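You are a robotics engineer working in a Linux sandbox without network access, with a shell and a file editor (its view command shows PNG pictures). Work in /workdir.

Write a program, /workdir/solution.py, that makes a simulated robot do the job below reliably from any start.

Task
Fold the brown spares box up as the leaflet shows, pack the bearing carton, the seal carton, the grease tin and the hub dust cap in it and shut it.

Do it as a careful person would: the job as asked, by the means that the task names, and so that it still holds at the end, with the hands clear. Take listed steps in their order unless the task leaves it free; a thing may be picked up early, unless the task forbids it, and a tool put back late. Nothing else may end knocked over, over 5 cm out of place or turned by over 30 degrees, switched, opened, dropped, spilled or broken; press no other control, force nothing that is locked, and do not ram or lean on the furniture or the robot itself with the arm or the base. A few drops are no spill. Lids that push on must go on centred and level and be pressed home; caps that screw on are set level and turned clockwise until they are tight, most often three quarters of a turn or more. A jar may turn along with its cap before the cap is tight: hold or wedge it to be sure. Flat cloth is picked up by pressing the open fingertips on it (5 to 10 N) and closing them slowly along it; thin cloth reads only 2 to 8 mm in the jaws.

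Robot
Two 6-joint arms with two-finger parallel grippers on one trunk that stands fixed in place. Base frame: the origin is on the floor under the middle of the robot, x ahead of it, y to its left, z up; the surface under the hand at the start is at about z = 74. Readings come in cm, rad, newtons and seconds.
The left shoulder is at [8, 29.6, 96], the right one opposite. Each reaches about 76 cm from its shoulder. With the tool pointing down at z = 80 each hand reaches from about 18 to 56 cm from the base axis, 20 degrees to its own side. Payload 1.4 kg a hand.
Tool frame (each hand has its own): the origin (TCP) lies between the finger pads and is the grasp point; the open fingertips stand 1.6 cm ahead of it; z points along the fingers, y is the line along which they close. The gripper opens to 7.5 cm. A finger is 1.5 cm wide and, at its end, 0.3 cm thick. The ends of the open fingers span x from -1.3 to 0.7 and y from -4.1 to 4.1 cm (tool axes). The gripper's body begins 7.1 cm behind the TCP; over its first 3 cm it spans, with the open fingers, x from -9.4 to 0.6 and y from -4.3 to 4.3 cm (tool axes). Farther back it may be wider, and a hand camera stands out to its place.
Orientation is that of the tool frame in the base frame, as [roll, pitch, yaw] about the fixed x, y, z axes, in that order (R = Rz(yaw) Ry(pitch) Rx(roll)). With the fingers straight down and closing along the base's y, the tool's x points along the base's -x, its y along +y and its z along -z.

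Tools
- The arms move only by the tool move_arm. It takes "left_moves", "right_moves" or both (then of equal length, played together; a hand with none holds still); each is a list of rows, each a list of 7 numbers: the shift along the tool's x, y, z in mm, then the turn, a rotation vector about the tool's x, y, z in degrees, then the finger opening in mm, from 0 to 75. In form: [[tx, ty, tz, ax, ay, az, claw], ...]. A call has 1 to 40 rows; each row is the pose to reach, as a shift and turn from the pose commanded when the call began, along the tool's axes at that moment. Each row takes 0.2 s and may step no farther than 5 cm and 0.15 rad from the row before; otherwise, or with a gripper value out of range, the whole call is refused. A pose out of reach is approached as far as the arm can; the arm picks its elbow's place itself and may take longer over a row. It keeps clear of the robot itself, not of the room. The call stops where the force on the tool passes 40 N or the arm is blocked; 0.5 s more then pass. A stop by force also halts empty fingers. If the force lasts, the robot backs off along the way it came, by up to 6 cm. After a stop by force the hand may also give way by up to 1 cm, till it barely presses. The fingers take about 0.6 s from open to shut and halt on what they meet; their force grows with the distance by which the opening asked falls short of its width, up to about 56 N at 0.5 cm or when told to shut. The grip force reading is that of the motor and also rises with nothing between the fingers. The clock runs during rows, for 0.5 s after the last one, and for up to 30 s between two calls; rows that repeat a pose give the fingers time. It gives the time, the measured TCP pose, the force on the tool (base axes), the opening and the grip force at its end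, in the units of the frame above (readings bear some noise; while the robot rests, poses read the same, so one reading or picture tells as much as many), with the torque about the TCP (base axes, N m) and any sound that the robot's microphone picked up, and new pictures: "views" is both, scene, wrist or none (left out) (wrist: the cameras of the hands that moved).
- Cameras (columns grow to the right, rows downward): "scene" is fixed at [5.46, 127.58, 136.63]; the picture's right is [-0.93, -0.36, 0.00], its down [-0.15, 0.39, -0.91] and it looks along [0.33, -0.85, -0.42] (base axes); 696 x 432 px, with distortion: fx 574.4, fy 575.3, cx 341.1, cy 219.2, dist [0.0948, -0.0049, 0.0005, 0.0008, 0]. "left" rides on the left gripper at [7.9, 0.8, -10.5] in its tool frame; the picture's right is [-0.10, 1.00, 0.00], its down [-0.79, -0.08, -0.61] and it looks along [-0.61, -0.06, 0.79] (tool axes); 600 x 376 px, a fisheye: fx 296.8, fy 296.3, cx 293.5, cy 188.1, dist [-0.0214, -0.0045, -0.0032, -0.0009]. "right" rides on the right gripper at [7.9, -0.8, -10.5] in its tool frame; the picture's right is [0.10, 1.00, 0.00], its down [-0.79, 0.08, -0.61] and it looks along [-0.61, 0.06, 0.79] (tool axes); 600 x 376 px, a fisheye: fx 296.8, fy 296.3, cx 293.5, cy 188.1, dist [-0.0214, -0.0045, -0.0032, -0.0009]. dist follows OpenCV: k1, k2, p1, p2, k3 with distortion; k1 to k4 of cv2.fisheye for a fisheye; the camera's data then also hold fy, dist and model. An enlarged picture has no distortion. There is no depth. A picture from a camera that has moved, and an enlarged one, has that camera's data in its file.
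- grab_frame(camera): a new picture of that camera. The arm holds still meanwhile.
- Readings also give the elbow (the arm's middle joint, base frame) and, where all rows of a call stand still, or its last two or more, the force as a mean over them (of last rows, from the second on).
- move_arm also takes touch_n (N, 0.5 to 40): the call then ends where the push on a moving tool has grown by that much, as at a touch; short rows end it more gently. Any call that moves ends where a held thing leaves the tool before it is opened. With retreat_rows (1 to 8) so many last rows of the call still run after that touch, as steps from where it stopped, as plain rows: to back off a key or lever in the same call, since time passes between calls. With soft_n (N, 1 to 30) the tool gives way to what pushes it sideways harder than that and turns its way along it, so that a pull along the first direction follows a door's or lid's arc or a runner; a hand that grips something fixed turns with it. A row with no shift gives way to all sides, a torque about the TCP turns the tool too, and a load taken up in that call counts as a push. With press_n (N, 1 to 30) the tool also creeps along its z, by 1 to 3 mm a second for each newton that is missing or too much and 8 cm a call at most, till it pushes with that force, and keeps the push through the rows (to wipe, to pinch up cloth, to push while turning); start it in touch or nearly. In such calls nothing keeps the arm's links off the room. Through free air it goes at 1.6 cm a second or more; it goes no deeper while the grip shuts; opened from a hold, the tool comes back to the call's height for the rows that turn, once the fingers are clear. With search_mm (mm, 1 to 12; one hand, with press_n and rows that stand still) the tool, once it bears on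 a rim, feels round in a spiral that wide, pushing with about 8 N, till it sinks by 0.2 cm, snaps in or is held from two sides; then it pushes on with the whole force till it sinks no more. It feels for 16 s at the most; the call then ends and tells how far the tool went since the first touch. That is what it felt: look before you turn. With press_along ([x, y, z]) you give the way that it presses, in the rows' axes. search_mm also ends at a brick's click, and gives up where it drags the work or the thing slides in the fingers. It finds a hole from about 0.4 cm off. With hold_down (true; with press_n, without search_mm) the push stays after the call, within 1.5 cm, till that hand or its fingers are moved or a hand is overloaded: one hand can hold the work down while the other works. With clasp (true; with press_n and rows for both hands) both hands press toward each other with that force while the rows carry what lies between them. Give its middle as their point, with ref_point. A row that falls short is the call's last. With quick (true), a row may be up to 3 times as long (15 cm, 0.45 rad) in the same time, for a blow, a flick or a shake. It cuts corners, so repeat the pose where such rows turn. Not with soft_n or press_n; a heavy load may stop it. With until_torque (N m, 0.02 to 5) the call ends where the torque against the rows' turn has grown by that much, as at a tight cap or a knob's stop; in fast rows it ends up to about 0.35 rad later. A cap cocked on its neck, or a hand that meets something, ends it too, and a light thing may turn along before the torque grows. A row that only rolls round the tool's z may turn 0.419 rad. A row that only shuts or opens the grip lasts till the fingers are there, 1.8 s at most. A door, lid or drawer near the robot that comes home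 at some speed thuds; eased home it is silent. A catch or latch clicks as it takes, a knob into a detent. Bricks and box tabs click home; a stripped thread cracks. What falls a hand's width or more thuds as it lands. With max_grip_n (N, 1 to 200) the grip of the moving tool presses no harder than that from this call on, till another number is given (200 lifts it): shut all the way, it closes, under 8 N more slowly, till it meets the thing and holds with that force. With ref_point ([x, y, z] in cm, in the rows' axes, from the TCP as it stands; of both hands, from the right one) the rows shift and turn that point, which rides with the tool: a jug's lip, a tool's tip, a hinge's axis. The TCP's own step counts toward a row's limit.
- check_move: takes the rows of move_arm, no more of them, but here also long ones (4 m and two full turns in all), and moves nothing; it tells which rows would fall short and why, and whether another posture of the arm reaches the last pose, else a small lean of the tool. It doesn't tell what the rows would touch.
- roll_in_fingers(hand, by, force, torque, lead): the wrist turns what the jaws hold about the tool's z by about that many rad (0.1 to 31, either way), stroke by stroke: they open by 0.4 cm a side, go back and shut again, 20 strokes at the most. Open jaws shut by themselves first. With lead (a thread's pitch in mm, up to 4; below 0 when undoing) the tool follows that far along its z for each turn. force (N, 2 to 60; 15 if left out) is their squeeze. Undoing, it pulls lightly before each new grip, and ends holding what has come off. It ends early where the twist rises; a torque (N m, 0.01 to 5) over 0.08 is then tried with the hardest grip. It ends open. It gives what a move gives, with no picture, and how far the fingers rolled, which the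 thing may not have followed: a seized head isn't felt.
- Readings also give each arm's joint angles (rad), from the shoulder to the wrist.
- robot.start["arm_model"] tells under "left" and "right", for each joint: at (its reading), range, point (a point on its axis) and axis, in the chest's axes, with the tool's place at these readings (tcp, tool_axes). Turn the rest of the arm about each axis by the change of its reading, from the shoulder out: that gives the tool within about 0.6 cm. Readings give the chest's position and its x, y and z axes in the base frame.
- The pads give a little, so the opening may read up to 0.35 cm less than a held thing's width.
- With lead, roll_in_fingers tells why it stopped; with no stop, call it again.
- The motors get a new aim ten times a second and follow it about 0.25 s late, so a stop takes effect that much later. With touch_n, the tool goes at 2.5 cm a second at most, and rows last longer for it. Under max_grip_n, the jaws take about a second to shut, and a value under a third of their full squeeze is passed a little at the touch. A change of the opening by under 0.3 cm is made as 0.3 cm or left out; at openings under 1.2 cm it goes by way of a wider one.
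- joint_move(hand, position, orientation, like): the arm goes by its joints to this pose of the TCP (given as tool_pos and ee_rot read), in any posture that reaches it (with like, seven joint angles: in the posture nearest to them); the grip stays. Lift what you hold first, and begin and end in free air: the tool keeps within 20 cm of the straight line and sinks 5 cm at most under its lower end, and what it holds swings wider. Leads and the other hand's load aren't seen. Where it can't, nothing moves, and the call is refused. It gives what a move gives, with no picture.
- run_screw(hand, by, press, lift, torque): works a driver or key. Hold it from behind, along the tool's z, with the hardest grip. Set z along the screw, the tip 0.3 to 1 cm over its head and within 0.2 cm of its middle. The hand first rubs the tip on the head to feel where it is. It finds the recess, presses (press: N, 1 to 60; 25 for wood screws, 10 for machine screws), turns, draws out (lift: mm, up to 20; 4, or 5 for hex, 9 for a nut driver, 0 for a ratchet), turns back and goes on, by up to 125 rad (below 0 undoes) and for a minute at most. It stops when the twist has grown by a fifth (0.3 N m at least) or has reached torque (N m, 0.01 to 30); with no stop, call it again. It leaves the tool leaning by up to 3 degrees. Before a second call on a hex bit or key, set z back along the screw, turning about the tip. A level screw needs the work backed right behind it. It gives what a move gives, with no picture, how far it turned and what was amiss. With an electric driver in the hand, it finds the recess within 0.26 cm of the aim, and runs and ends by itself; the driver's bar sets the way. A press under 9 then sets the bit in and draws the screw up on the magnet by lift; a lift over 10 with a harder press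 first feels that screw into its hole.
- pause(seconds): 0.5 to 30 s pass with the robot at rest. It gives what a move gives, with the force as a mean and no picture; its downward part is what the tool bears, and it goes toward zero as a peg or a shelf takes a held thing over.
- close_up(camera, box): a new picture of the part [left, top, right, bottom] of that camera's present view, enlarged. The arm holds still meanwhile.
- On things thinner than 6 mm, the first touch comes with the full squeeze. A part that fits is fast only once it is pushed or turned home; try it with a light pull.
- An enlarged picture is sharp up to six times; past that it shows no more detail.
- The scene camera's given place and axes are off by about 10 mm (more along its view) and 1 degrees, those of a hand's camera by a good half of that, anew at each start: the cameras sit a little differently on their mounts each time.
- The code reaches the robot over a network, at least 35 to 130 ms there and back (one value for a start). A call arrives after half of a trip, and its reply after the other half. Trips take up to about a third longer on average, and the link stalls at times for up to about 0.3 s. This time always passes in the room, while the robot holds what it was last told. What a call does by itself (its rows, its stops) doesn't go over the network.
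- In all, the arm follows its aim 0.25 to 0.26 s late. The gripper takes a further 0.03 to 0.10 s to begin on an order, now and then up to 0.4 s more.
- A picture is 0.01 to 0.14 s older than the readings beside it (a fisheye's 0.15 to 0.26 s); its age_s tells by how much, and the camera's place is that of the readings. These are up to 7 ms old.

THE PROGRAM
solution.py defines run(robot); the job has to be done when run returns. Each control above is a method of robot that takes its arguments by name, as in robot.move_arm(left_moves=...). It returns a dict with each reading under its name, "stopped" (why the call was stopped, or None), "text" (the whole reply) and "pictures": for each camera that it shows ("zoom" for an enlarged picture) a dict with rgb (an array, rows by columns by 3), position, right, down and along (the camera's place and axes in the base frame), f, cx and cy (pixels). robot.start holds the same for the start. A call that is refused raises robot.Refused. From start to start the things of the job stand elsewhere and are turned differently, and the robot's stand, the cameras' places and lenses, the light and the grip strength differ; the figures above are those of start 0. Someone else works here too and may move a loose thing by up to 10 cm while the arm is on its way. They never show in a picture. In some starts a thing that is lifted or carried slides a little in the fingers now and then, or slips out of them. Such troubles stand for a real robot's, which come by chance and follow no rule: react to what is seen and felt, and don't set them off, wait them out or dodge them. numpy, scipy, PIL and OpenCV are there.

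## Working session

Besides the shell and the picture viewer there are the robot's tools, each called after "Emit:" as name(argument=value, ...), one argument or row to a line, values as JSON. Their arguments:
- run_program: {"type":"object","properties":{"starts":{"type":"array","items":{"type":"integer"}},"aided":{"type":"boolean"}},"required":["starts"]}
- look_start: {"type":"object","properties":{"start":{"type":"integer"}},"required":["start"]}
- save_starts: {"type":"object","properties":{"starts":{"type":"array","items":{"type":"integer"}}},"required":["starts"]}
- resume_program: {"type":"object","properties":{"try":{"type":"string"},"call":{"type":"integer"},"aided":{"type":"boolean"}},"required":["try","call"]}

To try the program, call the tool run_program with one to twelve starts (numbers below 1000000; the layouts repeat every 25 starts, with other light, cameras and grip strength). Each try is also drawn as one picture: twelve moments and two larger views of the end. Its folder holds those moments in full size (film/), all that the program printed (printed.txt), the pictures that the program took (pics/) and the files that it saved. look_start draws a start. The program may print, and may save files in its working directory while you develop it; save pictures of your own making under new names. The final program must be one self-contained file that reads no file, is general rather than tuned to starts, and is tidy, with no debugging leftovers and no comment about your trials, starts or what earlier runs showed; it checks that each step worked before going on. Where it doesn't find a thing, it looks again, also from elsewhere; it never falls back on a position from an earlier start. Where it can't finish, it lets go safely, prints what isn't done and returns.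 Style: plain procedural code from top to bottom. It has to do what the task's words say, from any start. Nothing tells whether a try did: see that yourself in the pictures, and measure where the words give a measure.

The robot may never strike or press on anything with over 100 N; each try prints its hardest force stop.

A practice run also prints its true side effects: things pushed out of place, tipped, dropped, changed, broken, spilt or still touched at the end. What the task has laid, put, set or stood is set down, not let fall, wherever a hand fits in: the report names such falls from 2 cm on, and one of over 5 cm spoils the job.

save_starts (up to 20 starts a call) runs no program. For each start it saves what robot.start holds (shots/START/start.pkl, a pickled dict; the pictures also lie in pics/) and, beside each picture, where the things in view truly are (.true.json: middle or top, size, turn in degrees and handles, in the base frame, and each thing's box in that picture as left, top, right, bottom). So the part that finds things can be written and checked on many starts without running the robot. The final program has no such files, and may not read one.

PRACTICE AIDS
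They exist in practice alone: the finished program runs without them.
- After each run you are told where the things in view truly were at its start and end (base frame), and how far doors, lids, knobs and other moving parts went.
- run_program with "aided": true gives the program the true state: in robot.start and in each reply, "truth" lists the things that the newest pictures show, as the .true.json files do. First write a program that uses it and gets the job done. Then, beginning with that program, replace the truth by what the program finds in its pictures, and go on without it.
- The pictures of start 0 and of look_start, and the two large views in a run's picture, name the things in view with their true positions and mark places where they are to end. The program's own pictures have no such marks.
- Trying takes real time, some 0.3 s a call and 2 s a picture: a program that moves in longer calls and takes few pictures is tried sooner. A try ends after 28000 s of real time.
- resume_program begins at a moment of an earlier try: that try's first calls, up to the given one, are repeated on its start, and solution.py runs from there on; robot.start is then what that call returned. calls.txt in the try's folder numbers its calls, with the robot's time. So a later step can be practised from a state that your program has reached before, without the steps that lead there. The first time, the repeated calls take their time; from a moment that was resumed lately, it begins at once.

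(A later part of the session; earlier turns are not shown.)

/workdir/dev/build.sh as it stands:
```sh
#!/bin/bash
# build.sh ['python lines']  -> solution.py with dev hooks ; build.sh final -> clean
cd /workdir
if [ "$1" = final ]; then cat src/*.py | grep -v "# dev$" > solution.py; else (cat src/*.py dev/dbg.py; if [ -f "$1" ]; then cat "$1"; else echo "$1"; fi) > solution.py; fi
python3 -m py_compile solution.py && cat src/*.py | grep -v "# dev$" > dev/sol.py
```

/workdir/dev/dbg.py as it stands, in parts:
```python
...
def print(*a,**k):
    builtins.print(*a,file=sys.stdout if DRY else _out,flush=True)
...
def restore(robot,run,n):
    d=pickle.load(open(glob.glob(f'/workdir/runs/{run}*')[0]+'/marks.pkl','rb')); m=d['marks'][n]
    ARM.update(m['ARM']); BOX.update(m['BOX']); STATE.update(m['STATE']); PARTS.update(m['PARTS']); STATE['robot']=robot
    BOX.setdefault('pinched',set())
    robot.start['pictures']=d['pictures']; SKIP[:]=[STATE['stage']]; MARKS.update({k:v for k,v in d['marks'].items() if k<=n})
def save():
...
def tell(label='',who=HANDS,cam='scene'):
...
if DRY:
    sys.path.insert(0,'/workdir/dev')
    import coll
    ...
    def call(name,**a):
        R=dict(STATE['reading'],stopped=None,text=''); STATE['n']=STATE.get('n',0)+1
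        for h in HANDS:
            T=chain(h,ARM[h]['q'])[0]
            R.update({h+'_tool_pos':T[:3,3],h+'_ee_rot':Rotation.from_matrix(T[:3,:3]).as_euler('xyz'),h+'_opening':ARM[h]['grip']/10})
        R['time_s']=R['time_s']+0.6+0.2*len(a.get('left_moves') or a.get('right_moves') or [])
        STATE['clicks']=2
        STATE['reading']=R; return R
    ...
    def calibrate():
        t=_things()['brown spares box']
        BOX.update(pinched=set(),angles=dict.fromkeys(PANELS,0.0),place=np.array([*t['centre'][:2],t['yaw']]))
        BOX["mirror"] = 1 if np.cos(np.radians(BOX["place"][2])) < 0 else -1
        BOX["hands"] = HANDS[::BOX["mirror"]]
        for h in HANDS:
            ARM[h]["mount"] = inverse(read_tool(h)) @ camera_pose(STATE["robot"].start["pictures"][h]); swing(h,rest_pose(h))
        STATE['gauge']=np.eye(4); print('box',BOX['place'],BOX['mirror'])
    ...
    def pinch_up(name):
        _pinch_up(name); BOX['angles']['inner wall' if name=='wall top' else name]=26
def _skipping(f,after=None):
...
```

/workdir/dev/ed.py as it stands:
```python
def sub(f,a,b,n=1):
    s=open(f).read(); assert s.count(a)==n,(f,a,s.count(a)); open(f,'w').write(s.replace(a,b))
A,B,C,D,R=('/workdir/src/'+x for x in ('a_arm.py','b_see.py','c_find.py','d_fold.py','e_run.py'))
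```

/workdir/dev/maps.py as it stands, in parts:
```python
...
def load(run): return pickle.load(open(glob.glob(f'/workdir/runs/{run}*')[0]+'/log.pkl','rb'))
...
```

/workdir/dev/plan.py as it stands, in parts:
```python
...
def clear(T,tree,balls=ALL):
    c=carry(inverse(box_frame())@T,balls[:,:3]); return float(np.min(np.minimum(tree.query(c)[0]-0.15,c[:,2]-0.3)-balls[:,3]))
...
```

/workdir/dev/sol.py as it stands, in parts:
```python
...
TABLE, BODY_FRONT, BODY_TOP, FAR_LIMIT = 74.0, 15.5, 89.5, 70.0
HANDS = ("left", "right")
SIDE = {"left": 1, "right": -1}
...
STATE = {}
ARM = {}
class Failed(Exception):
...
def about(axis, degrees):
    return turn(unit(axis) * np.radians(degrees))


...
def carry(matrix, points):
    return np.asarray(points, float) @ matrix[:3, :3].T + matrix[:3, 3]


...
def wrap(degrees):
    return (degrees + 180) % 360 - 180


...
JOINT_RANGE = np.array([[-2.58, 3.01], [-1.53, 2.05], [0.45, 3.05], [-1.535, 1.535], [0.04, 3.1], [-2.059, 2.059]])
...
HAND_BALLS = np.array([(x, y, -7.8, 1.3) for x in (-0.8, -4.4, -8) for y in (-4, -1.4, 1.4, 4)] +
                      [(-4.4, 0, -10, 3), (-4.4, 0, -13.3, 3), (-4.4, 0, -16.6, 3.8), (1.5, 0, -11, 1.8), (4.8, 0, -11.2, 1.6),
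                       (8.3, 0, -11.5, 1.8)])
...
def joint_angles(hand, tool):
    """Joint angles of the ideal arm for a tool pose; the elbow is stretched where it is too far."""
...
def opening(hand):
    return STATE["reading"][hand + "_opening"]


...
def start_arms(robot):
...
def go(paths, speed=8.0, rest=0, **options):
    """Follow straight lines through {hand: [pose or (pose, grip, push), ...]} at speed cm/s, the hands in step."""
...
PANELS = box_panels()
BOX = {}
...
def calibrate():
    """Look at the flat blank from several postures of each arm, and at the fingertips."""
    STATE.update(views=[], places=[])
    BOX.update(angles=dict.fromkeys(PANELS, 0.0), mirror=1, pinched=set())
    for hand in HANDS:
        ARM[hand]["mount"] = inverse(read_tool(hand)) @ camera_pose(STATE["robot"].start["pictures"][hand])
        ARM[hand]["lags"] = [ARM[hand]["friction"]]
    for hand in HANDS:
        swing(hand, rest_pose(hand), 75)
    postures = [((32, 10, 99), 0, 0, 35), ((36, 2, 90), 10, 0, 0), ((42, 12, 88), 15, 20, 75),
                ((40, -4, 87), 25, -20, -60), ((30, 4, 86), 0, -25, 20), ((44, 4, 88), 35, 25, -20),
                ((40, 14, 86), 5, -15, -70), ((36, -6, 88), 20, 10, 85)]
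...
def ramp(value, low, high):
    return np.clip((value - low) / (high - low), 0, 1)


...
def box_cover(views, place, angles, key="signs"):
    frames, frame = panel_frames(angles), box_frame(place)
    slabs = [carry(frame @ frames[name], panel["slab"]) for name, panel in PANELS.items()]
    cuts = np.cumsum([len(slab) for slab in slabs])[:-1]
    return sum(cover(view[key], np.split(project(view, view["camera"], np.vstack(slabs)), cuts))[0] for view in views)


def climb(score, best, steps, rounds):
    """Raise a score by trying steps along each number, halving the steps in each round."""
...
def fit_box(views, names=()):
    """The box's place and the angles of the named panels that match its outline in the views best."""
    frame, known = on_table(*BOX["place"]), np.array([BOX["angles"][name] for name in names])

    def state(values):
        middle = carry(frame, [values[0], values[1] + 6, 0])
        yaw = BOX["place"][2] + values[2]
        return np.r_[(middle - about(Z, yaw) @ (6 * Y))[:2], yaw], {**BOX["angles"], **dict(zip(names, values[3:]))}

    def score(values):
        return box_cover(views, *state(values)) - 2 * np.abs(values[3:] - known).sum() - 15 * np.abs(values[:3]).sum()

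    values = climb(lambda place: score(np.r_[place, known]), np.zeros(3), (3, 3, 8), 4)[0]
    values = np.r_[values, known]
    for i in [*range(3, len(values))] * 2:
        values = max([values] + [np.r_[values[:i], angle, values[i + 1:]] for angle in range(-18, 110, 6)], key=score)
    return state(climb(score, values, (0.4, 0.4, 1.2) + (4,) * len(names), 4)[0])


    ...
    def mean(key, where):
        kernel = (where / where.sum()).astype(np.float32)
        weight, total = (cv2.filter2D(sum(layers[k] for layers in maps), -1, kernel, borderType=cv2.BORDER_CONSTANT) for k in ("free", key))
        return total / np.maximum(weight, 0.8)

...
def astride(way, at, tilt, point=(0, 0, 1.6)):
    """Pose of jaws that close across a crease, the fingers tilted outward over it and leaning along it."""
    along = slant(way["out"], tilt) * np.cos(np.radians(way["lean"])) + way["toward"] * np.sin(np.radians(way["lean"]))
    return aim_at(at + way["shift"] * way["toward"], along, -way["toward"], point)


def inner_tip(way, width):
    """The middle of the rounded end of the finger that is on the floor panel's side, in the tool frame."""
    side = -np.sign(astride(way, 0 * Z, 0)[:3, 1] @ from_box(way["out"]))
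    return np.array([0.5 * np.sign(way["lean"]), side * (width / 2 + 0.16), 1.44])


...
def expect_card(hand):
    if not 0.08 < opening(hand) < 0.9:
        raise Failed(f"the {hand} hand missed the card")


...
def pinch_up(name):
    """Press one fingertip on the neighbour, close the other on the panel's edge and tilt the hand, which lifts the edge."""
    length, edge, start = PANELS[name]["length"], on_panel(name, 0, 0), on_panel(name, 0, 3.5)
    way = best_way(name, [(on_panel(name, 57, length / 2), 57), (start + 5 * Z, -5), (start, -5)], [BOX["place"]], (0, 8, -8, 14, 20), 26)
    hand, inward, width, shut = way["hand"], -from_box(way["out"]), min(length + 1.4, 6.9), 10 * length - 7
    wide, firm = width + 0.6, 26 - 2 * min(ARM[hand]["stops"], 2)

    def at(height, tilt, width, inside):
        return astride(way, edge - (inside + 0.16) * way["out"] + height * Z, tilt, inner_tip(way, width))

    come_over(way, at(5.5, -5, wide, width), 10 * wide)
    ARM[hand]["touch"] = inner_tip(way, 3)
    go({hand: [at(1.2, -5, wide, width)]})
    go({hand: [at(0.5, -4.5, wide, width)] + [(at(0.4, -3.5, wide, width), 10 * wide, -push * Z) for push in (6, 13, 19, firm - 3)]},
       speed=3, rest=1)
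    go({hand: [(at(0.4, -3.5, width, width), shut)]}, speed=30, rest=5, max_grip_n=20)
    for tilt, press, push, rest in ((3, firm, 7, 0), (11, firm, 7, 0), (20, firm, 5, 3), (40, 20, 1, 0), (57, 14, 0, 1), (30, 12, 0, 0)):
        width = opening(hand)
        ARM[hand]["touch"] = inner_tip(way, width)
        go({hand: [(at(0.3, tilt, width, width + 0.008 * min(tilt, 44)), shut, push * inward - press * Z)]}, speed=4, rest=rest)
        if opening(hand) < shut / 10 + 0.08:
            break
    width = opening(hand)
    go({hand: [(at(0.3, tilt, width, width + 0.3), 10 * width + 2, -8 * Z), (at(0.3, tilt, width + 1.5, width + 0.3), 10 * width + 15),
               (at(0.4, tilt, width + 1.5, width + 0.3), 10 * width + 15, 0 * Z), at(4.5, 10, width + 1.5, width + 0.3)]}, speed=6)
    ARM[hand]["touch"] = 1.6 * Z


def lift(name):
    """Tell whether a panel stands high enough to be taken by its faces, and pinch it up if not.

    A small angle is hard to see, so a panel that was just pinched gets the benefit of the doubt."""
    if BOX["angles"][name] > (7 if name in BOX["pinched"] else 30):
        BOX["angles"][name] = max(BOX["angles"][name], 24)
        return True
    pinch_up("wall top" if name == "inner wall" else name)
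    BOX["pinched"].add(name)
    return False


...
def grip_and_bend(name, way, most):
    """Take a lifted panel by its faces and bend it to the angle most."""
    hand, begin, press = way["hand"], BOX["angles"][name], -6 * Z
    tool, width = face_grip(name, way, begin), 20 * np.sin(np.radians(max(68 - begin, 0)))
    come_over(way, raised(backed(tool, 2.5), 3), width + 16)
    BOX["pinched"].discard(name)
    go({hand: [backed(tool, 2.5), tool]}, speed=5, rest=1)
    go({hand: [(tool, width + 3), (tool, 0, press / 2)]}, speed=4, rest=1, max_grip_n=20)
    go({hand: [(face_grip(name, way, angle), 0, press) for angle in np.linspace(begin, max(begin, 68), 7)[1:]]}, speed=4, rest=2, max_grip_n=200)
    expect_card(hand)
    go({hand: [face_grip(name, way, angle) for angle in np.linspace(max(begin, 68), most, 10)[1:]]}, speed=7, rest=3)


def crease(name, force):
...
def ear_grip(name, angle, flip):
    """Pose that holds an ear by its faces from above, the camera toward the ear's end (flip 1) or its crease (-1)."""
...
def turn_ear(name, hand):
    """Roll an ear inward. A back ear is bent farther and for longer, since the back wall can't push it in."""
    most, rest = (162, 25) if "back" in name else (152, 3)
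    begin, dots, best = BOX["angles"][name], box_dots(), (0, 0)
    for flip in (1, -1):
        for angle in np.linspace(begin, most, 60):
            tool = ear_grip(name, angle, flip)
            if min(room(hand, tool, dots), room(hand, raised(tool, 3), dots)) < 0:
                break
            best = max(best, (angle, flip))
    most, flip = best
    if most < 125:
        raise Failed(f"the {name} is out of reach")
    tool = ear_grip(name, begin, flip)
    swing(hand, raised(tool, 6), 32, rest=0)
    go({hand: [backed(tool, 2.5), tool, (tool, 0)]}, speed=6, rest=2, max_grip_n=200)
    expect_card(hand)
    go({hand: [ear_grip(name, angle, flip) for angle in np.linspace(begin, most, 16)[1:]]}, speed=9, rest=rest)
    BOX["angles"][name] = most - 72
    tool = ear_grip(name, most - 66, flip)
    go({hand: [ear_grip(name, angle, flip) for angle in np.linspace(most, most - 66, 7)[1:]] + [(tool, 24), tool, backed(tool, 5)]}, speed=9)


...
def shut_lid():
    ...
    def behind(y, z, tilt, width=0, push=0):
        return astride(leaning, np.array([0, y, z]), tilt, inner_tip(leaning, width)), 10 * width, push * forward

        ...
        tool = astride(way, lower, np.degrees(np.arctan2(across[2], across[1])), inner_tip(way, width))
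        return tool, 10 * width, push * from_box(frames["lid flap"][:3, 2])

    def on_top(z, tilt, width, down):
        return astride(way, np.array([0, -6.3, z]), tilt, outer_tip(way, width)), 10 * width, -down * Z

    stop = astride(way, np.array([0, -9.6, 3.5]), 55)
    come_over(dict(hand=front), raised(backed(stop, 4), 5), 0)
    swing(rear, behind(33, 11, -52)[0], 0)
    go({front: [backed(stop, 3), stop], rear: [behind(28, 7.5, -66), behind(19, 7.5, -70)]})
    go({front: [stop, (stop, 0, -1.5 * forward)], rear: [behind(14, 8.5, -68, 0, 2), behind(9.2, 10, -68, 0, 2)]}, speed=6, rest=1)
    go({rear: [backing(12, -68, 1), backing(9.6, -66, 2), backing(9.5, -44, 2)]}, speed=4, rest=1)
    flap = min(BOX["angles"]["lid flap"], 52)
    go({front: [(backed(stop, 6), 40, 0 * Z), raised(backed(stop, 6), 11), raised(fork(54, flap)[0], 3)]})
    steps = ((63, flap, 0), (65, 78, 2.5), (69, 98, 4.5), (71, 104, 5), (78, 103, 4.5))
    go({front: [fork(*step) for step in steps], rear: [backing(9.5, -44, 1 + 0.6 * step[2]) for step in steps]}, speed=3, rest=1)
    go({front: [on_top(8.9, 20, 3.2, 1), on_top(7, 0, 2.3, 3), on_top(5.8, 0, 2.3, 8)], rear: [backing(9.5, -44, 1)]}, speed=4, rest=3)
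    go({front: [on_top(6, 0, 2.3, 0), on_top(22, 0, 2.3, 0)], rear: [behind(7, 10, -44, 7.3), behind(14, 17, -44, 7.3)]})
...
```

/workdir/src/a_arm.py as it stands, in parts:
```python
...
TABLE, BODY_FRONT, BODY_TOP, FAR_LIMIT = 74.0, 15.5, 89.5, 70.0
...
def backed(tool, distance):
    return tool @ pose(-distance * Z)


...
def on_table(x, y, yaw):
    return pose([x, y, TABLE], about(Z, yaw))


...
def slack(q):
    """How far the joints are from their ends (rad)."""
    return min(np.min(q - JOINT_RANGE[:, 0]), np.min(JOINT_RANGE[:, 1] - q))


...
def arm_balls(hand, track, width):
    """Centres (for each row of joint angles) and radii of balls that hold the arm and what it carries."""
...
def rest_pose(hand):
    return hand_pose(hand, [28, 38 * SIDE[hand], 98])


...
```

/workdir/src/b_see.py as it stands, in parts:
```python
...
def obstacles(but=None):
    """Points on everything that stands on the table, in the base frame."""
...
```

```bash
cd /workdir && python3 - <<'E'
import sys; sys.path.insert(0,'/workdir/dev')
from ed import *
sub(D,'''    """Press one fingertip on the neighbour, close the other on the panel's edge and tilt the hand, which lifts the edge."""
''','''    """Press one fingertip on the neighbour, close the other on the panel's edge and tilt the hand, which lifts the edge.

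    Tells whether the edge was felt between the fingers all the way up."""
''')
sub(D,'''min(length + 1.4, 6.9), 10 * length - 7
    wide, firm = width + 0.6, 26 - 2 * min(ARM[hand]["stops"], 2)
''','''min(length + 1.4, 6.9), 10 * length - 7 - 2 * (name == "wall top")
    wide, firm, held_to = width + 0.6, 26 - 2 * min(ARM[hand]["stops"], 2), 0
''')
sub(D,'''    for tilt, press, push, rest in ((3, firm, 7, 0), (11, firm, 7, 0), (20, firm, 5, 3), (40, 20, 1, 0), (57, 14, 0, 1), (30, 12, 0, 0)):
        width = opening(hand)
''','''    for tilt, press, push, rest in ((3, firm, 7, 0), (11, firm, 7, 0), (20, firm, 5, 3), (21, 18, 2, 3), (22, 13, 0, 3),
                                    (40, 20, 1, 0), (57, 14, 0, 1), (30, 12, 0, 0)):
        width = opening(hand)
        if tilt in (21, 22) and width < shut / 10 + 0.7:
            continue  # the fingertip has slid into the crease already
''')
sub(D,'''        if opening(hand) < shut / 10 + 0.08:
            break
''','''        if STATE["reading"][hand + "_finger_force"] < 2.5 and opening(hand) < shut / 10 + 0.25:
            break
        held_to = max(held_to, tilt)
''')
sub(D,'''    ARM[hand]["touch"] = 1.6 * Z


def lift(name):''','''    ARM[hand]["touch"] = 1.6 * Z
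    return held_to == 57


def lift(name):''')
sub(D,'''    A small angle is hard to see, so a panel that was just pinched gets the benefit of the doubt."""
    if BOX["angles"][name] > (7 if name in BOX["pinched"] else 30):
        BOX["angles"][name] = max(BOX["angles"][name], 24)
        return True
    pinch_up("wall top" if name == "inner wall" else name)
    BOX["pinched"].add(name)
    return False
''','''    A small angle is hard to see, so after one good pinch or two poor ones the panel gets the benefit of the doubt."""
    if BOX["angles"][name] > (7 if BOX["pinched"][name] >= 1 else 33):
        BOX["angles"][name] = max(BOX["angles"][name], 24)
        return True
    BOX["pinched"][name] += 1 if pinch_up("wall top" if name == "inner wall" else name) else 0.5
    return False
''')
sub(D,'''    BOX["pinched"].discard(name)
''','''    BOX["pinched"][name] = 0
''')
sub(B,'pinched=set())','pinched=dict.fromkeys(PANELS, 0))')
sub(D,'''most, 10)[1:]]}, speed=7, rest=3)
''','''most, 10)[1:]]}, speed=7, rest=3)
    expect_card(hand)
''')
sub(D,'''    """Roll an ear inward. A back ear is bent farther and for longer, since the back wall can't push it in."""
    most, rest = (162, 25) if "back" in name else (152, 3)
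''','''    """Roll an ear inward and keep it there a while, so that it springs back only as far as its wall's place."""
    most = 162 if "back" in name else 152
''')
sub(D,'''speed=9, rest=rest)
    tell("ear", hand)  # dev
    BOX["angles"][name] = most - 72
    tool = ear_grip(name, most - 66, flip)
    go({hand: [ear_grip(name, angle, flip) for angle in np.linspace(most, most - 66, 7)[1:]]''','''speed=9, rest=25)
    tell("ear", hand)  # dev
    BOX["angles"][name] = most - 65
    tool = ear_grip(name, most - 63, flip)
    go({hand: [ear_grip(name, angle, flip) for angle in np.linspace(most, most - 63, 7)[1:]]''')
sub('/workdir/dev/dbg.py',"    BOX.setdefault('pinched',set())\n","    if not isinstance(BOX.get('pinched'),dict): BOX['pinched']={k:int(k in BOX.get('pinched',())) for k in PANELS}\n")
sub('/workdir/dev/dbg.py',"pinched=set(),","pinched=dict.fromkeys(PANELS,0),")
sub('/workdir/dev/dbg.py',"""h+'_opening':ARM[h]['grip']/10})""","""h+'_opening':ARM[h]['grip']/10,h+'_finger_force':10})""")
sub('/workdir/dev/dbg.py',"_pinch_up(name); BOX['angles']['inner wall' if name=='wall top' else name]=26","_pinch_up(name); BOX['angles']['inner wall' if name=='wall top' else name]=26; return True")
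E
cat > dev/fits.py <<'E'
import sys,pickle,glob,time; sys.path.insert(0,'/workdir/dev')
import sol
from sol import *
from multiprocessing import Pool
def signs(view):
    r, g, b = np.moveaxis(cv2.blur(view["rgb"].astype(np.float32), (3, 3)), -1, 0)
    warmth = (r - b) / (r + b + 20)
    view["signs"] = (ramp(warmth, 0.05, 0.13) * (r < 1.9 * g) - ramp(-warmth, 0.02, 0.08)) * view["free"]
def one(run):
    out=[]
    for s in pickle.load(open(run+'/log.pkl','rb'))['seen']:
        if s['kind']!='box' or s['true'][0] is None: continue
        BOX.clear(); BOX.update(s['before'])
        for v in s['views']: signs(v)
        t0=time.process_time(); place,angles=fit_box(s['views'],s['names']); t,ang=s['true']
        seen = box_cover([dict(view, free=view["free"].astype(np.float32)) for view in s['views']], place, angles, "free")
        e=np.r_[(place-t)[:2],wrap(place[2]-t[2])]
        out.append(dict(run=run,n=s['n'],e=e,share=box_cover(s['views'],place,angles)/seen,cpu=time.process_time()-t0,ang={k:(BOX['angles'][k],angles[k],ang[k]) for k in s['names'] if k in ang}))
    return out
if __name__=='__main__':
    cv2.setNumThreads(1)
    R=[x for o in Pool(8).map(one,sorted(glob.glob(sys.argv[1]))) for x in o]
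    pickle.dump(R,open('/tmp/fits.pkl','wb'))
    E=np.array([r['e'] for r in R]); print(len(R),'rms',np.sqrt((E**2).mean(0)).round(2),'cpu',np.mean([r['cpu'] for r in R]).round(1),max(r['cpu'] for r in R))
    A=np.array([v[1]-v[2] for r in R for v in r['ang'].values()]); print('ang mean abs',np.abs(A).mean().round(2),'>8:',(np.abs(A)>8).sum(),'of',len(A))
    for r in R:
        bad={k:tuple(np.round(v).astype(int).tolist()) for k,v in r['ang'].items() if abs(v[1]-v[2])>float(sys.argv[2])}
        if bad or np.abs(r['e']*[1,1,.4]).max()>0.7: print(r['run'][5:],r['n'],r['e'].round(1),round(r['share'],2),bad)
E
dev/build.sh '' && nproc && time python3 dev/fits.py 'runs/060*' 10
```

```text
2
176 rms [0.23 0.21 0.71] cpu 0.3 0.7885116569999999
ang mean abs 2.09 >8: 12 of 386
060_start0 149 [-2.4  1.8  7. ] 0.93 {'near side': (88, 66, 16), 'near back ear': (-17, -12, 0)}
060_start1 315 [ 0.2  0.6 -0.2] 0.96 {'inner wall': (56, 82, 70)}
060_start2 314 [-0.1 -0.2  0.4] 0.98 {'inner wall': (57, 86, 70)}
060_start2 468 [-0.2  0.3  0.2] 0.96 {'back wall': (24, 31, 0)}
060_start4 423 [ 0.1 -0.3 -0.2] 0.95 {'lid flap': (51, 64, 51)}
060_start5 442 [-0.1  0.1  0.8] 0.98 {'near lid wing': (88, 86, 99)}
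060_start5 470 [-0.1  0.1  0.1] 0.98 {'lid flap': (-2, 12, 26)}
060_start6 301 [-0.   0.1  0.7] 0.98 {'inner wall': (56, 83, 69)}
060_start7 379 [0.2 0.2 0.3] 0.98 {'near lid wing': (0, 14, 26)}
real	0m29.855s
user	0m55.237s
sys	0m2.559s
```

```bash
cd /workdir && python3 - <<'E'
import sys; sys.path.insert(0,'/workdir/dev')
from ed import *
sub(C,'''    values = climb(lambda place: score(np.r_[place, known]), np.zeros(3), (3, 3, 8), 4)[0]
    values = np.r_[values, known]
    for i in [*range(3, len(values))] * 2:
        values = max([values] + [np.r_[values[:i], angle, values[i + 1:]] for angle in range(-18, 110, 6)], key=score)
    return state(climb(score, values, (0.4, 0.4, 1.2) + (4,) * len(names), 4)[0])
''','''    fits = []
    for angles in [known] + [0 * known] * bool(names):
        values = np.r_[0, 0, 0, angles]
        for _ in range(2):
            values[:3] = climb(lambda place: score(np.r_[place, values[3:]]), values[:3], (3, 3, 8), 4)[0]
            for i in range(3, len(values)):
                values = max([values] + [np.r_[values[:i], angle, values[i + 1:]] for angle in range(-18, 110, 6)], key=score)
        fits.append(climb(score, values, (0.4, 0.4, 1.2) + (4,) * len(names), 4))
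    return state(max(fits, key=lambda fit: fit[1])[0])
''')
sub(C,'known = on_table(*BOX["place"]), np.array([BOX["angles"][name] for name in names])','known = on_table(*BOX["place"]), np.array([BOX["angles"][name] for name in names], float)')
sub('/workdir/dev/fits.py',"        for v in s['views']: signs(v)\n","""        for v in s['views']: signs(v)
        if len(sys.argv)>3:
            rg=np.random.default_rng(s['n']); a=rg.uniform(0,6.28); BOX['place']=BOX['place']+[10*np.cos(a),10*np.sin(a),rg.uniform(-15,15)]
""")
E
dev/build.sh '' && time python3 dev/fits.py 'runs/060*' 10;  python3 dev/fits.py 'runs/060*' 20 shift
```

```text
176 rms [0.13 0.16 0.47] cpu 0.7 1.4593039129999994
ang mean abs 2.04 >8: 12 of 386
060_start1 315 [ 0.2  0.6 -0.5] 0.97 {'inner wall': (56, 82, 70)}
060_start2 314 [ 0.  -0.1  0.2] 0.98 {'inner wall': (57, 85, 70)}
060_start2 468 [-0.2  0.3  0.2] 0.96 {'back wall': (24, 31, 0)}
060_start4 423 [ 0.1 -0.3 -0.2] 0.95 {'lid flap': (51, 64, 51)}
060_start5 442 [-0.1  0.1  0.8] 0.98 {'near lid wing': (88, 86, 99)}
060_start5 470 [-0.1  0.1  0.1] 0.98 {'lid flap': (-2, 12, 26)}
060_start6 301 [ 0.  -0.1  0.7] 0.98 {'inner wall': (56, 82, 69)}
060_start7 379 [0.2 0.2 0.3] 0.98 {'near lid wing': (0, 14, 26)}
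060_start7 447 [-0.   0.6  0.3] 0.96 {'lid flap': (51, 74, 51)}
176 rms [0.14 0.18 0.47] cpu 0.6 1.1971046649999995
ang mean abs 1.94 >8: 9 of 386
060_start2 468 [-0.3  0.3  0.1] 0.96 {'back wall': (24, 30, 0)}
060_start4 423 [-0.1 -0.9 -1. ] 0.93 {}
060_start7 447 [-0.1  0.7 -0.2] 0.96 {}
real	1m1.017s
user	1m56.963s
sys	0m2.181s
```

```bash
cd /workdir && dev/ang 060_start2 'back wall|lid$|flap' 425 540 | cut -c1-300; grep -A6 -E '^\[(4[4-7][0-9])\].*back wall' runs/060_start2/out.txt | cut -c1-200 | head -30
```

```text
[443] t1047 the back wall: 38.9,2.1,-158 err -0.0,0.0,0.2 sh 0.98 B=0(0) lid=0(-0) flap=28(29)
    check right [ 0.  -0.2  0.4] gain 419
[468] t1119 the back wall: 38.5,2.6,-157 err -0.2,0.3,0.2 sh 0.96 B=31(-0) lid=22(22) flap=52(51)
[468] pack bearing carton
[471] bearing carton 46.7,46.5 err 0.1,-0.1,-2 score 1.49 q 1.00
  grip bearing carton 3.0 -7 12
[474] bearing carton 46.7,46.5 err 0.1,0.0,1 score 0.00 q 1.00
    check left [ 0.2 -0.4  0. ] gain 3867
[483] pack seal carton
```

```bash
cd /workdir && python3 - <<'E'
import pickle
for s in (0,2,4,5,7):
    L=pickle.load(open(f'/workdir/runs/060_start{s}/log.pkl','rb'))['log']
    o=[];last=None
    for e in L:
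        t={x['name'][17:]:x['now'] for x in e['r'].get('truth') or [] if 'now' in x}
        v=tuple(round(t[k]) if k in t else None for k in('back wall','lid','lid flap'))
        if t and e['n']>380 and v!=last and v[0] is not None: o.append(f"{e['n']}:{v}"); last=v
    print(s,*o)
E
cat dev/ang; dev/L 060_start2 444 466 | cut -c1-150
```

```text
0 381:(0, 0, 0) 385:(0, 0, None) 390:(0, 0, 0) 401:(0, None, None) 416:(0, 0, 0) 429:(0, None, None) 434:(0, 0, 0) 443:(0, 0, 1) 444:(0, None, None) 452:(-1, None, None) 453:(0, None, None) 456:(0, 0, None) 458:(0, 0, 1) 464:(0, 0, 9) 465:(0, 0, 19) 466:(0, 0, 30) 467:(0, 0, 45) 468:(0, 0, 61) 470:(0, 0, 35) 471:(0, 0, 28) 472:(0, 0, None) 474:(0, None, None) 476:(0, 0, None) 477:(0, 0, 28) 480:(0, 0, 44) 481:(0, 0, 68) 487:(0, 54, 17) 488:(0, 23, 47) 493:(90, 22, -14) 495:(31, None, 50) 497:(31, 22, 50) 510:(31, None, None) 516:(31, 22, 50) 524:(31, None, None) 530:(31, 22, 50) 539:(31, 22, None) 540:(31, None, None) 545:(31, 22, 50) 553:(31, 22, None) 559:(31, 22, 50) 564:(31, None, None) 567:(31, 22, 50) 568:(81, 33, None) 569:(91, 60, 50) 571:(91, 61, 50) 572:(87, 81, 108) 574:(89, 91, 89) 575:(88, 92, 88)
2 381:(0, None, None) 382:(0, 0, 0) 397:(0, None, None) 402:(0, 0, 0) 412:(0, None, None) 420:(-1, None, None) 421:(0, None, None) 426:(0, 0, None) 427:(0, 0, 0) 432:(0, 0, 9) 433:(0, 0, 20) 434:(0, 0, 28) 435:(0, 0, 45) 436:(0, 0, 61) 438:(0, 0, 34) 439:(0, 0, 29) 440:(0, 0, None) 445:(0, 0, 29) 448:(0, 0, 55) 449:(0, 0, 68) 455:(0, 54, 16) 456:(0, 23, 47) 470:(32, 22, 51) 478:(32, None, None) 499:(32, 21, 51) 507:(32, None, None) 513:(32, 21, 51) 521:(32, 21, None) 523:(32, None, None) 528:(32, 21, 51) 537:(83, 33, None) 538:(90, 60, 50) 541:(89, 77, 119) 543:(90, 91, 90) 544:(88, 92, 88)
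4 381:(0, 0, 0) 387:(0, 0, 7) 388:(0, 0, 18) 389:(0, 0, 26) 390:(0, 0, 42) 391:(0, 0, 58) 393:(0, 0, 32) 394:(0, 0, 27) 395:(0, 0, None) 397:(0, None, None) 399:(0, 0, None) 400:(0, 0, 27) 403:(0, 0, 41) 404:(0, 0, 67) 410:(0, 54, 16) 411:(0, 22, 47) 416:(86, 25, -11) 418:(31, None, 51) 420:(31, 22, 51) 433:(31, None, None) 453:(31, 22, 51) 462:(31, None, None) 468:(31, 22, 51) 476:(31, None, None) 483:(31, 22, 51) 488:(31, None, None) 491:(31, 22, 51) 492:(82, 34, None) 493:(91, 59, 50) 496:(89, 80, 112) 497:(89, 80, 113) 498:(89, 92, 88) 499:(88, 92, 88)
5 381:(0, 0, 0) 390:(0, 0, None) 392:(0, None, None) 394:(0, 0, None) 395:(0, 0, 0) 400:(0, 0, 1) 406:(0, 0, None) 408:(0, None, None) 410:(0, 0, None) 411:(0, 0, 1) 424:(0, None, None) 429:(0, 0, 1) 439:(0, None, None) 447:(-1, None, None) 448:(0, None, None) 451:(0, 0, None) 453:(0, 0, 1) 459:(0, 0, 8) 460:(0, 0, 19) 461:(0, 0, 31) 462:(0, 0, 46) 463:(0, 0, 63) 465:(0, 0, 36) 466:(0, 0, 26) 467:(0, 0, None) 469:(0, None, None) 471:(0, 0, None) 472:(0, 0, 26) 475:(0, 0, 16) 476:(0, 0, 65) 478:(0, 0, 66) 482:(0, 48, 25) 483:(0, 16, 54) 484:(0, 15, 55) 488:(84, None, -20) 490:(23, None, 53) 492:(23, 23, 53) 505:(23, None, None) 523:(24, None, None) 525:(24, 23, 53) 534:(24, None, None) 541:(24, 22, 53) 548:(24, None, None) 554:(24, 22, 53) 559:(24, None, None) 562:(24, 22, 53)
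7 381:(0, 0, 0) 390:(0, 0, 1) 391:(0, None, None) 399:(-1, None, None) 400:(0, None, None) 405:(0, 0, None) 406:(0, 0, 1) 411:(0, 0, 8) 412:(0, 0, 20) 413:(0, 0, 31) 414:(0, 0, 45) 415:(0, 0, 61) 417:(0, 0, 35) 418:(0, 0, 28) 419:(0, 0, None) 421:(0, None, None) 423:(0, 0, None) 424:(0, 0, 28) 427:(0, 0, 37) 428:(0, 0, 62) 430:(0, 0, 68) 434:(0, 54, 16) 435:(0, 22, 48) 440:(89, 22, -12) 444:(31, 22, 51) 457:(31, None, None) 481:(31, 22, 51)
#!/usr/bin/env python3
# dev/ang run 'name part' [first last] : calls at which a true angle changed by >2.5
import sys,glob,pickle
d=pickle.load(open(glob.glob(f'/workdir/runs/{sys.argv[1]}*')[0]+'/log.pkl','rb'))
a,b=(int(sys.argv[3]),int(sys.argv[4])) if len(sys.argv)>3 else (0,9999)
hist={}
for e in d['log']:
    for t in e['r'].get('truth') or []:
        if sys.argv[2] in t['name'] and t.get('now') is not None and a<=e['n']<=b:
            h=hist.setdefault(t['name'][17:],[])
            if not h or abs(h[-1][1]-t['now'])>2.5: h.append((e['n'],t['now']))
for k,h in hist.items(): print(k,' '.join(f'{n}:{v:.0f}' for n,v in h))
444 t1052 l 17 tip -3.3 -37.5 24.2 aim -3.4 -37.4 24.0 rot -0 0 0 F -4 0 1 o 3.02 q -0.34 0.01 1.75 1.36 1.56 -0.01 
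445 t1055 r 14 tip 1.1 35.1 5.7 aim 1.5 35.4 5.9 rot -0 0 1 F 5 -6 2 o 2.83 q -0.25 0.67 1.77 0.33 0.94 -0.31 
447 t1057 r 7 tip -0.3 34.0 1.1 aim -0.0 34.6 1.1 rot -1 0 1 F 6 -3 4 o 2.83 q -0.21 0.80 1.76 0.18 0.95 -0.27 
448 t1059 r 3 tip -1.1 33.2 1.9 aim -0.0 34.6 1.1 rot -4 1 1 F 5 -2 8 o 0.59 q -0.21 0.80 1.76 0.17 0.90 -0.23 
449 t1061 r 8 tip -1.0 32.6 2.2 aim -0.0 32.7 2.5 rot 0 2 1 F -6 5 1 o 0.22 q -0.17 0.74 1.83 0.11 0.97 -0.22 
450 t1064 r 12 tip -1.0 32.5 2.2 aim -0.0 32.7 2.5 rot 1 2 1 F -6 4 1 o 0.22 q -0.17 0.74 1.83 0.11 0.97 -0.22 
451 t1065 r 1 tip -1.0 32.5 2.3 aim -0.0 32.7 2.5 rot 0 2 1 F -4 5 -3 o 0.22 q -0.17 0.74 1.83 0.11 0.97 -0.22 
452 t1070 l 21 tip 0.5 11.6 8.4 aim -0.0 11.5 8.3 rot -0 0 -1 F 6 -13 -1 o 0.0 q 0.77 0.99 0.91 0.89 1.40 0.13 
453 t1072 l 5 tip 0.5 11.2 1.4 aim -0.0 11.5 1.3 rot -0 -1 -0 F 0 0 3 o 0.0 q 0.77 1.07 1.04 0.68 1.40 0.13 
454 t1074 l 5 tip 0.6 11.3 0.1 aim -0.0 11.5 0.3 rot -1 -1 -0 F 1 -2 17 o 0.0 q 0.77 1.10 1.05 0.66 1.40 0.13 
455 t1078 r 17 tip -0.8 24.9 16.5 aim -0.0 25.2 16.7 rot 0 1 2 F -5 4 -3 o 0.22 q 0.01 0.33 1.84 0.43 1.08 -0.07 
456 t1080 r 9 tip -0.8 31.0 9.1 aim 0.0 31.4 9.0 rot -0 1 1 F 4 -5 1 o 0.22 q -0.14 0.55 1.83 0.29 1.01 -0.20 
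457 t1082 l 8 tip -0.2 9.3 7.6 aim -0.0 9.1 7.9 rot 0 -0 -0 F -5 10 -1 o 0.0 q 0.73 0.90 1.11 0.78 1.39 0.11 
458 t1086 l 18 tip -2.3 -2.2 8.0 aim -2.5 -2.0 8.3 rot -1 -0 0 F -4 7 -2 o 0.0 q 0.54 0.50 1.81 0.52 1.10 -1.13 
459 t1088 l 5 tip -2.3 -2.4 1.1 aim -2.5 -2.0 1.3 rot -1 -1 0 F 0 1 4 o 0.0 q 0.54 0.65 1.89 0.29 1.10 -1.13 
460 t1090 l 8 tip -2.1 -2.7 -0.2 aim -2.5 -2.0 0.3 rot -1 -1 0 F 2 -1 26 o 0.0 q 0.55 0.68 1.91 0.27 1.10 -1.13 
461 t1098 r 35 tip -0.3 2.8 24.0 aim -0.0 2.2 23.9 rot 2 1 1 F 7 10 -10 o 0.22 q 0.83 0.29 1.55 0.74 1.99 0.30 
462 t1105 r 30 tip -0.5 22.6 16.7 aim -0.0 23.1 16.9 rot -1 0 2 F -2 -1 4 o 0.22 q 0.63 0.38 2.17 -0.26 2.53 -0.61 
463 t1109 r 15 tip 2.9 21.2 23.3 aim 3.1 21.5 23.4 rot -0 0 1 F 1 2 -3 o 3.53 q 0.41 0.01 1.94 0.53 1.87 -0.14 
464 t1111 l 10 tip -4.0 -5.2 7.3 aim -3.8 -5.2 7.4 rot 0 0 1 F -0 1 -3 o 0.0 q 0.46 0.46 1.90 0.49 1.08 -1.22 
465 t1116 l 18 tip 6.4 -6.1 24.4 aim 6.3 -6.1 24.6 rot -0 -0 -0 F -1 0 -3 o 0.0 q 0.81 0.09 1.66 1.00 1.56 0.02 
```

```bash
cd /workdir && cat > dev/reach.py <<'E'
import sys; sys.path.insert(0,'/workdir/dev')
import sol, pickle, itertools
from sol import *
S=pickle.load(open('/workdir/shots/0/start.pkl','rb'))
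class R: start=S
start_arms(R)
REC=[]
def rec(hand,T,tag):
    q=joint_angles(hand,T); m=np.minimum(q-JOINT_RANGE[:,0],JOINT_RANGE[:,1]-q)
    balls=np.vstack([HAND_BALLS]); c=carry(T,balls[:,:3])
    link = about(Z, -SIDE[hand] * np.degrees(q[0])) @ about(Y, np.degrees(sum(q[1:4]))) @ Z
    c=np.vstack([c,carry(T,[-4.4,0,-16.63])-7.4*link]); rad=np.r_[balls[:,3],3.5]
    body=(np.hypot(np.maximum(c[:,0]-BODY_FRONT,0),np.maximum(c[:,2]-BODY_TOP,0))-rad).min()
    REC.append((tag,hand,m.min(),m.argmin()+1,body)); ARM[hand]['aim']=T
def tag():
    f=sys._getframe(2); return f'{f.f_code.co_name}:{f.f_lineno}'
def go(paths,**k):
    t=tag()
    for h,p in paths.items():
        for i,g in enumerate(p): rec(h,g[0] if isinstance(g,tuple) else g,f'{t}.{i}')
def swing(h,g,*a,**k): rec(h,g,tag())
sol.go=go; sol.swing=swing; sol.check_box=sol.expect_card=sol.to_rest=lambda *a:None; sol.opening=lambda h:1.0
def scan(fn,station,angles,d=(2,2,4.5),limit=0.06):
    worst={}
    for dx,dy,dt in [(0,0,0)]+[(d[0]*np.cos(a),d[1]*np.sin(a),t) for a in np.arange(8)*np.pi/4 for t in (-d[2],d[2])]:
        BOX.update(place=np.add(station,[dx,dy,dt]),mirror=1,hands=HANDS,angles={**dict.fromkeys(PANELS,0.0),**angles},pinched=dict.fromkeys(PANELS,0))
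        REC.clear(); STATE['clicks']=0; fn()
        for t,h,m,j,body in REC:
            w=worst.setdefault((t,h),dict(mid=(round(m,2),int(j)),m=9,body=99))
            if m<w['m']: w.update(m=round(m,2),j=int(j),at=(round(dx,1),round(dy,1),dt))
            w['body']=min(w['body'],round(body,1))
    for k,w in worst.items():
        if w['m']<limit or w['body']<1: print(' ',*k,{a:(float(b) if np.isscalar(b) else tuple(map(float,b))) for a,b in w.items()})
if __name__=='__main__':
    print('shut'); scan(shut_lid,FOR_LID,{'back wall':30,'lid':22,'lid flap':51})
    print('raise_lid'); scan(raise_lid,FOR_LID,{'lid flap':26})
    print('raise_front'); scan(raise_front,FOR_FRONT,{'inner wall':24})
    print('roll'); scan(roll_over,FOR_FRONT,{'inner wall':56,'front wall':40})
E
python3 dev/reach.py
```

```text
shut
  shut_lid:1462 right {'mid': (0.19, 4.0), 'm': -0.21, 'body': 19.7, 'j': 3.0, 'at': (2.0, 0.0, 4.5)}
  shut_lid:1463.0 right {'mid': (0.26, 4.0), 'm': -0.27, 'body': 18.5, 'j': 4.0, 'at': (-0.0, -2.0, 4.5)}
raise_lid
raise_front
roll
  roll_over:1401.1 left {'mid': (0.09, 4.0), 'm': -0.05, 'body': 16.9, 'j': 4.0, 'at': (1.4, -1.4, -4.5)}
```

```bash
cd /workdir && cat > /tmp/r.py <<'E'
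import sys; sys.path.insert(0,'/workdir/dev')
from reach import *
way = dict(out=Y, toward=-X, lean=25, shift=0)
def test(x,y,z,tilt):
    ms=[];cl=[]
    for dx,dy,dt in [(0,0,0)]+[(2*np.cos(a),2*np.sin(a),t) for a in np.arange(8)*np.pi/4 for t in (-4.5,4.5)]:
        BOX.update(place=np.add(FOR_LID,[dx,dy,dt]),mirror=1,hands=HANDS,angles={**dict.fromkeys(PANELS,0.0),'back wall':20,'lid':20,'lid flap':51,'near side':88,'far side':88,'near lid wing':88,'far lid wing':88})
        T=astride(way,np.array([x,y,z]),tilt,inner_tip(way,0)); q=joint_angles('right',T); ms.append(slack(q))
    ARM['left']['q']=joint_angles('left',rest_pose('left'))
    c,r=arm_balls('right',q,0); d=(cKDTree(obstacles()).query(c[0])[0]-r).min()
    print((x,y,z,tilt),'slack mid %.2f min %.2f'%(ms[0],min(ms)),'clear %.1f'%d, 'table %.1f'%((c[0][:,2]-r).min()-TABLE))
for p in [(0,33,11,-52),(0,28,7.5,-66),(0,19,7.5,-70),(0,27,8,-55),(0,26,7,-55),(0,25,7,-58),(0,24,7,-60),(4,27,8,-55),(4,26,7.5,-58),(6,26,7.5,-60),(6,28,8,-55),(0,22,7.5,-64),(3,22,7.5,-66)]: test(*p)
E
python3 /tmp/r.py
```

```text
(0, 33, 11, -52) slack mid 0.19 min -0.21 clear 3.8 table 9.9
(0, 28, 7.5, -66) slack mid 0.26 min -0.27 clear 3.1 table 6.0
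(0, 19, 7.5, -70) slack mid 0.28 min 0.28 clear -1.0 table 5.3
(0, 27, 8, -55) slack mid 0.51 min 0.18 clear 2.3 table 7.2
(0, 26, 7, -55) slack mid 0.51 min 0.29 clear 2.2 table 6.2
(0, 25, 7, -58) slack mid 0.46 min 0.29 clear 1.8 table 6.2
(0, 24, 7, -60) slack mid 0.43 min 0.31 clear 1.2 table 6.2
(4, 27, 8, -55) slack mid 0.51 min 0.28 clear 2.3 table 7.2
(4, 26, 7.5, -58) slack mid 0.47 min 0.28 clear 2.1 table 6.7
(6, 26, 7.5, -60) slack mid 0.45 min 0.24 clear 2.2 table 6.7
(6, 28, 8, -55) slack mid 0.52 min 0.24 clear 3.2 table 7.2
(0, 22, 7.5, -64) slack mid 0.37 min 0.36 clear -0.1 table 6.4
(3, 22, 7.5, -66) slack mid 0.34 min 0.33 clear 0.0 table 6.0
```

```bash
cd /workdir && python3 - <<'E'
import sys; sys.path.insert(0,'/workdir/dev')
from ed import *
sub(D,'''    swing(rear, behind(33, 11, -52)[0], 0)
    go({front: [backed(stop, 3), stop], rear: [behind(28, 7.5, -66), behind(19, 7.5, -70)]})''','''    swing(rear, behind(26, 7, -55)[0], 0)
    go({front: [backed(stop, 3), stop], rear: [behind(23, 7.3, -63), behind(19, 7.5, -70)]})''')
E
cat dev/maps.py; tail -22 runs/060_start7/out.txt | cut -c1-160; grep -h survey runs/060_start*/out.txt | grep hub
```

```text
"""offline: survey maps of a run"""
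import sys,pickle,glob,numpy as np,cv2
sys.path.insert(0,'/workdir/dev')
import sol
from sol import *
def load(run): return pickle.load(open(glob.glob(f'/workdir/runs/{run}*')[0]+'/log.pkl','rb'))
def views_of(d,first,last):
    out=[]
    for h in HANDS: ARM[h]=dict(d['ARM'][h])
    for e in d['log']:
        if first<=e['n']<=last and e['name']=='grab_frame' and e['args']['camera'] in HANDS:
            h=e['args']['camera']; STATE['reading']=e['r'] if h+'_opening' in e['r'] else last_r
            BOX.update(e['box']); sol.snap=lambda hand:dict(e['r']['pictures'][h],camera=e['cams'][h])
            out.append(plain_view(h))
        if 'time_s' in e['r']: last_r=e['r']
    return out
if __name__=='__main__':
    d=load(sys.argv[1]); V=views_of(d,int(sys.argv[2]),int(sys.argv[3]))
    xs, ys = np.arange(14, 90, 0.4), np.arange(-76, 76, 0.4)
    M=[part_maps(v,xs,ys,1.7) for v in V]
    free=sum(m['free'] for m in M); w=np.maximum(free,1)
    rgb=sum(top_view(v,xs,ys,TABLE+1.5)*m['free'][...,None] for v,m in zip(V,M))/w[...,None]
    g=lambda a:np.repeat(np.clip(a,0,1)[...,None]*255,3,2)
    S={k:blob_score(k,M,0.4) for k in PARTS}
    ims=[rgb,g(sum(m['thing'] for m in M)/w),g(sum(m['busy'] for m in M)/w+(free==0)*.5),g(S['hub dust cap']/1.5)]
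    im=np.vstack([np.hstack([i[::-1,::-1] for i in ims[:2]]),np.hstack([i[::-1,::-1] for i in ims[2:]])]).astype(np.uint8)
    cv2.imwrite('/tmp/a.png',cv2.resize(im,None,fx=2,fy=2)[...,::-1])
    (416) pinched: box 40.3,2.4,-158 nBe=94 flap=61 | r tip(2.9 31.2 0.2) F(-0 1 -13) o4.03
[422] t989 the back wall: 39.0,2.7,-158 err 0.0,0.3,-0.1 sh 0.98 B=0(0) lid=0(-0) flap=30(28)
    check right [-0.2 -0.2  0.2] gain 715
[447] t1060 the back wall: 38.6,3.0,-157 err -0.1,0.7,0.3 sh 0.96 B=28(31) lid=23(22) flap=52(51)
[447] pack bearing carton
[450] bearing carton 35.8,47.5 err 0.3,0.0,0 score 1.50 q 1.00
  grip bearing carton 3.0 -28 12
[453] bearing carton 36.0,47.5 err 0.4,-0.0,-2 score 0.00 q 1.00
    check left [ 0.2 -0.6 -0.8] gain 4621
[462] pack seal carton
[464] seal carton 50.0,42.9 err 0.4,-0.1,-1 score 1.49 q 0.99
  grip seal carton 3.0 -1 12
[467] seal carton 49.9,42.9 err 0.3,-0.1,-1 score 0.00 q 0.96
cut short: stopped in row 1 (left hand): the held thing left the tool; the commanded pose is now the measured one
Trying again: the seal carton slipped out of the fingers.
[479] t1129 pack seal carton: 38.5,2.9,-157 err -0.2,0.6,0.0 sh 0.96 
  survey seal carton [49.2 42.4] 1.47 next 0.76
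  survey grease tin [ 40.4 -40.8] 1.11 next 0.49
  survey hub dust cap [ 51.2 -42.8] 0.57 next 0.40
Not finished: the hub dust cap was not found.
    (499) end: box 40.0,2.3,-157 nBe=94 |
calls 499 t 1166 cpu 48
  survey hub dust cap [ 61.2 -16. ] 1.07 next 0.45
  survey hub dust cap [ 65.6 -37.6] 0.99 next 0.66
  survey hub dust cap [ 26.  -18.8] 1.17 next 0.79
  survey hub dust cap [ 34.  -31.6] 1.12 next 0.57
  survey hub dust cap [ 29.6 -34.4] 1.14 next 0.32
  survey hub dust cap [ 32.4 -46.4] 1.14 next 0.37
  survey hub dust cap [ 30.4 -32. ] 1.14 next 0.65
  survey hub dust cap [24.8  1.2] 1.15 next 0.30
  survey hub dust cap [ 51.2 -42.8] 0.57 next 0.40
```

```bash
cd /workdir && dev/build.sh '' && python3 dev/maps.py 060_start7 480 499
```

```text
(no output)
```

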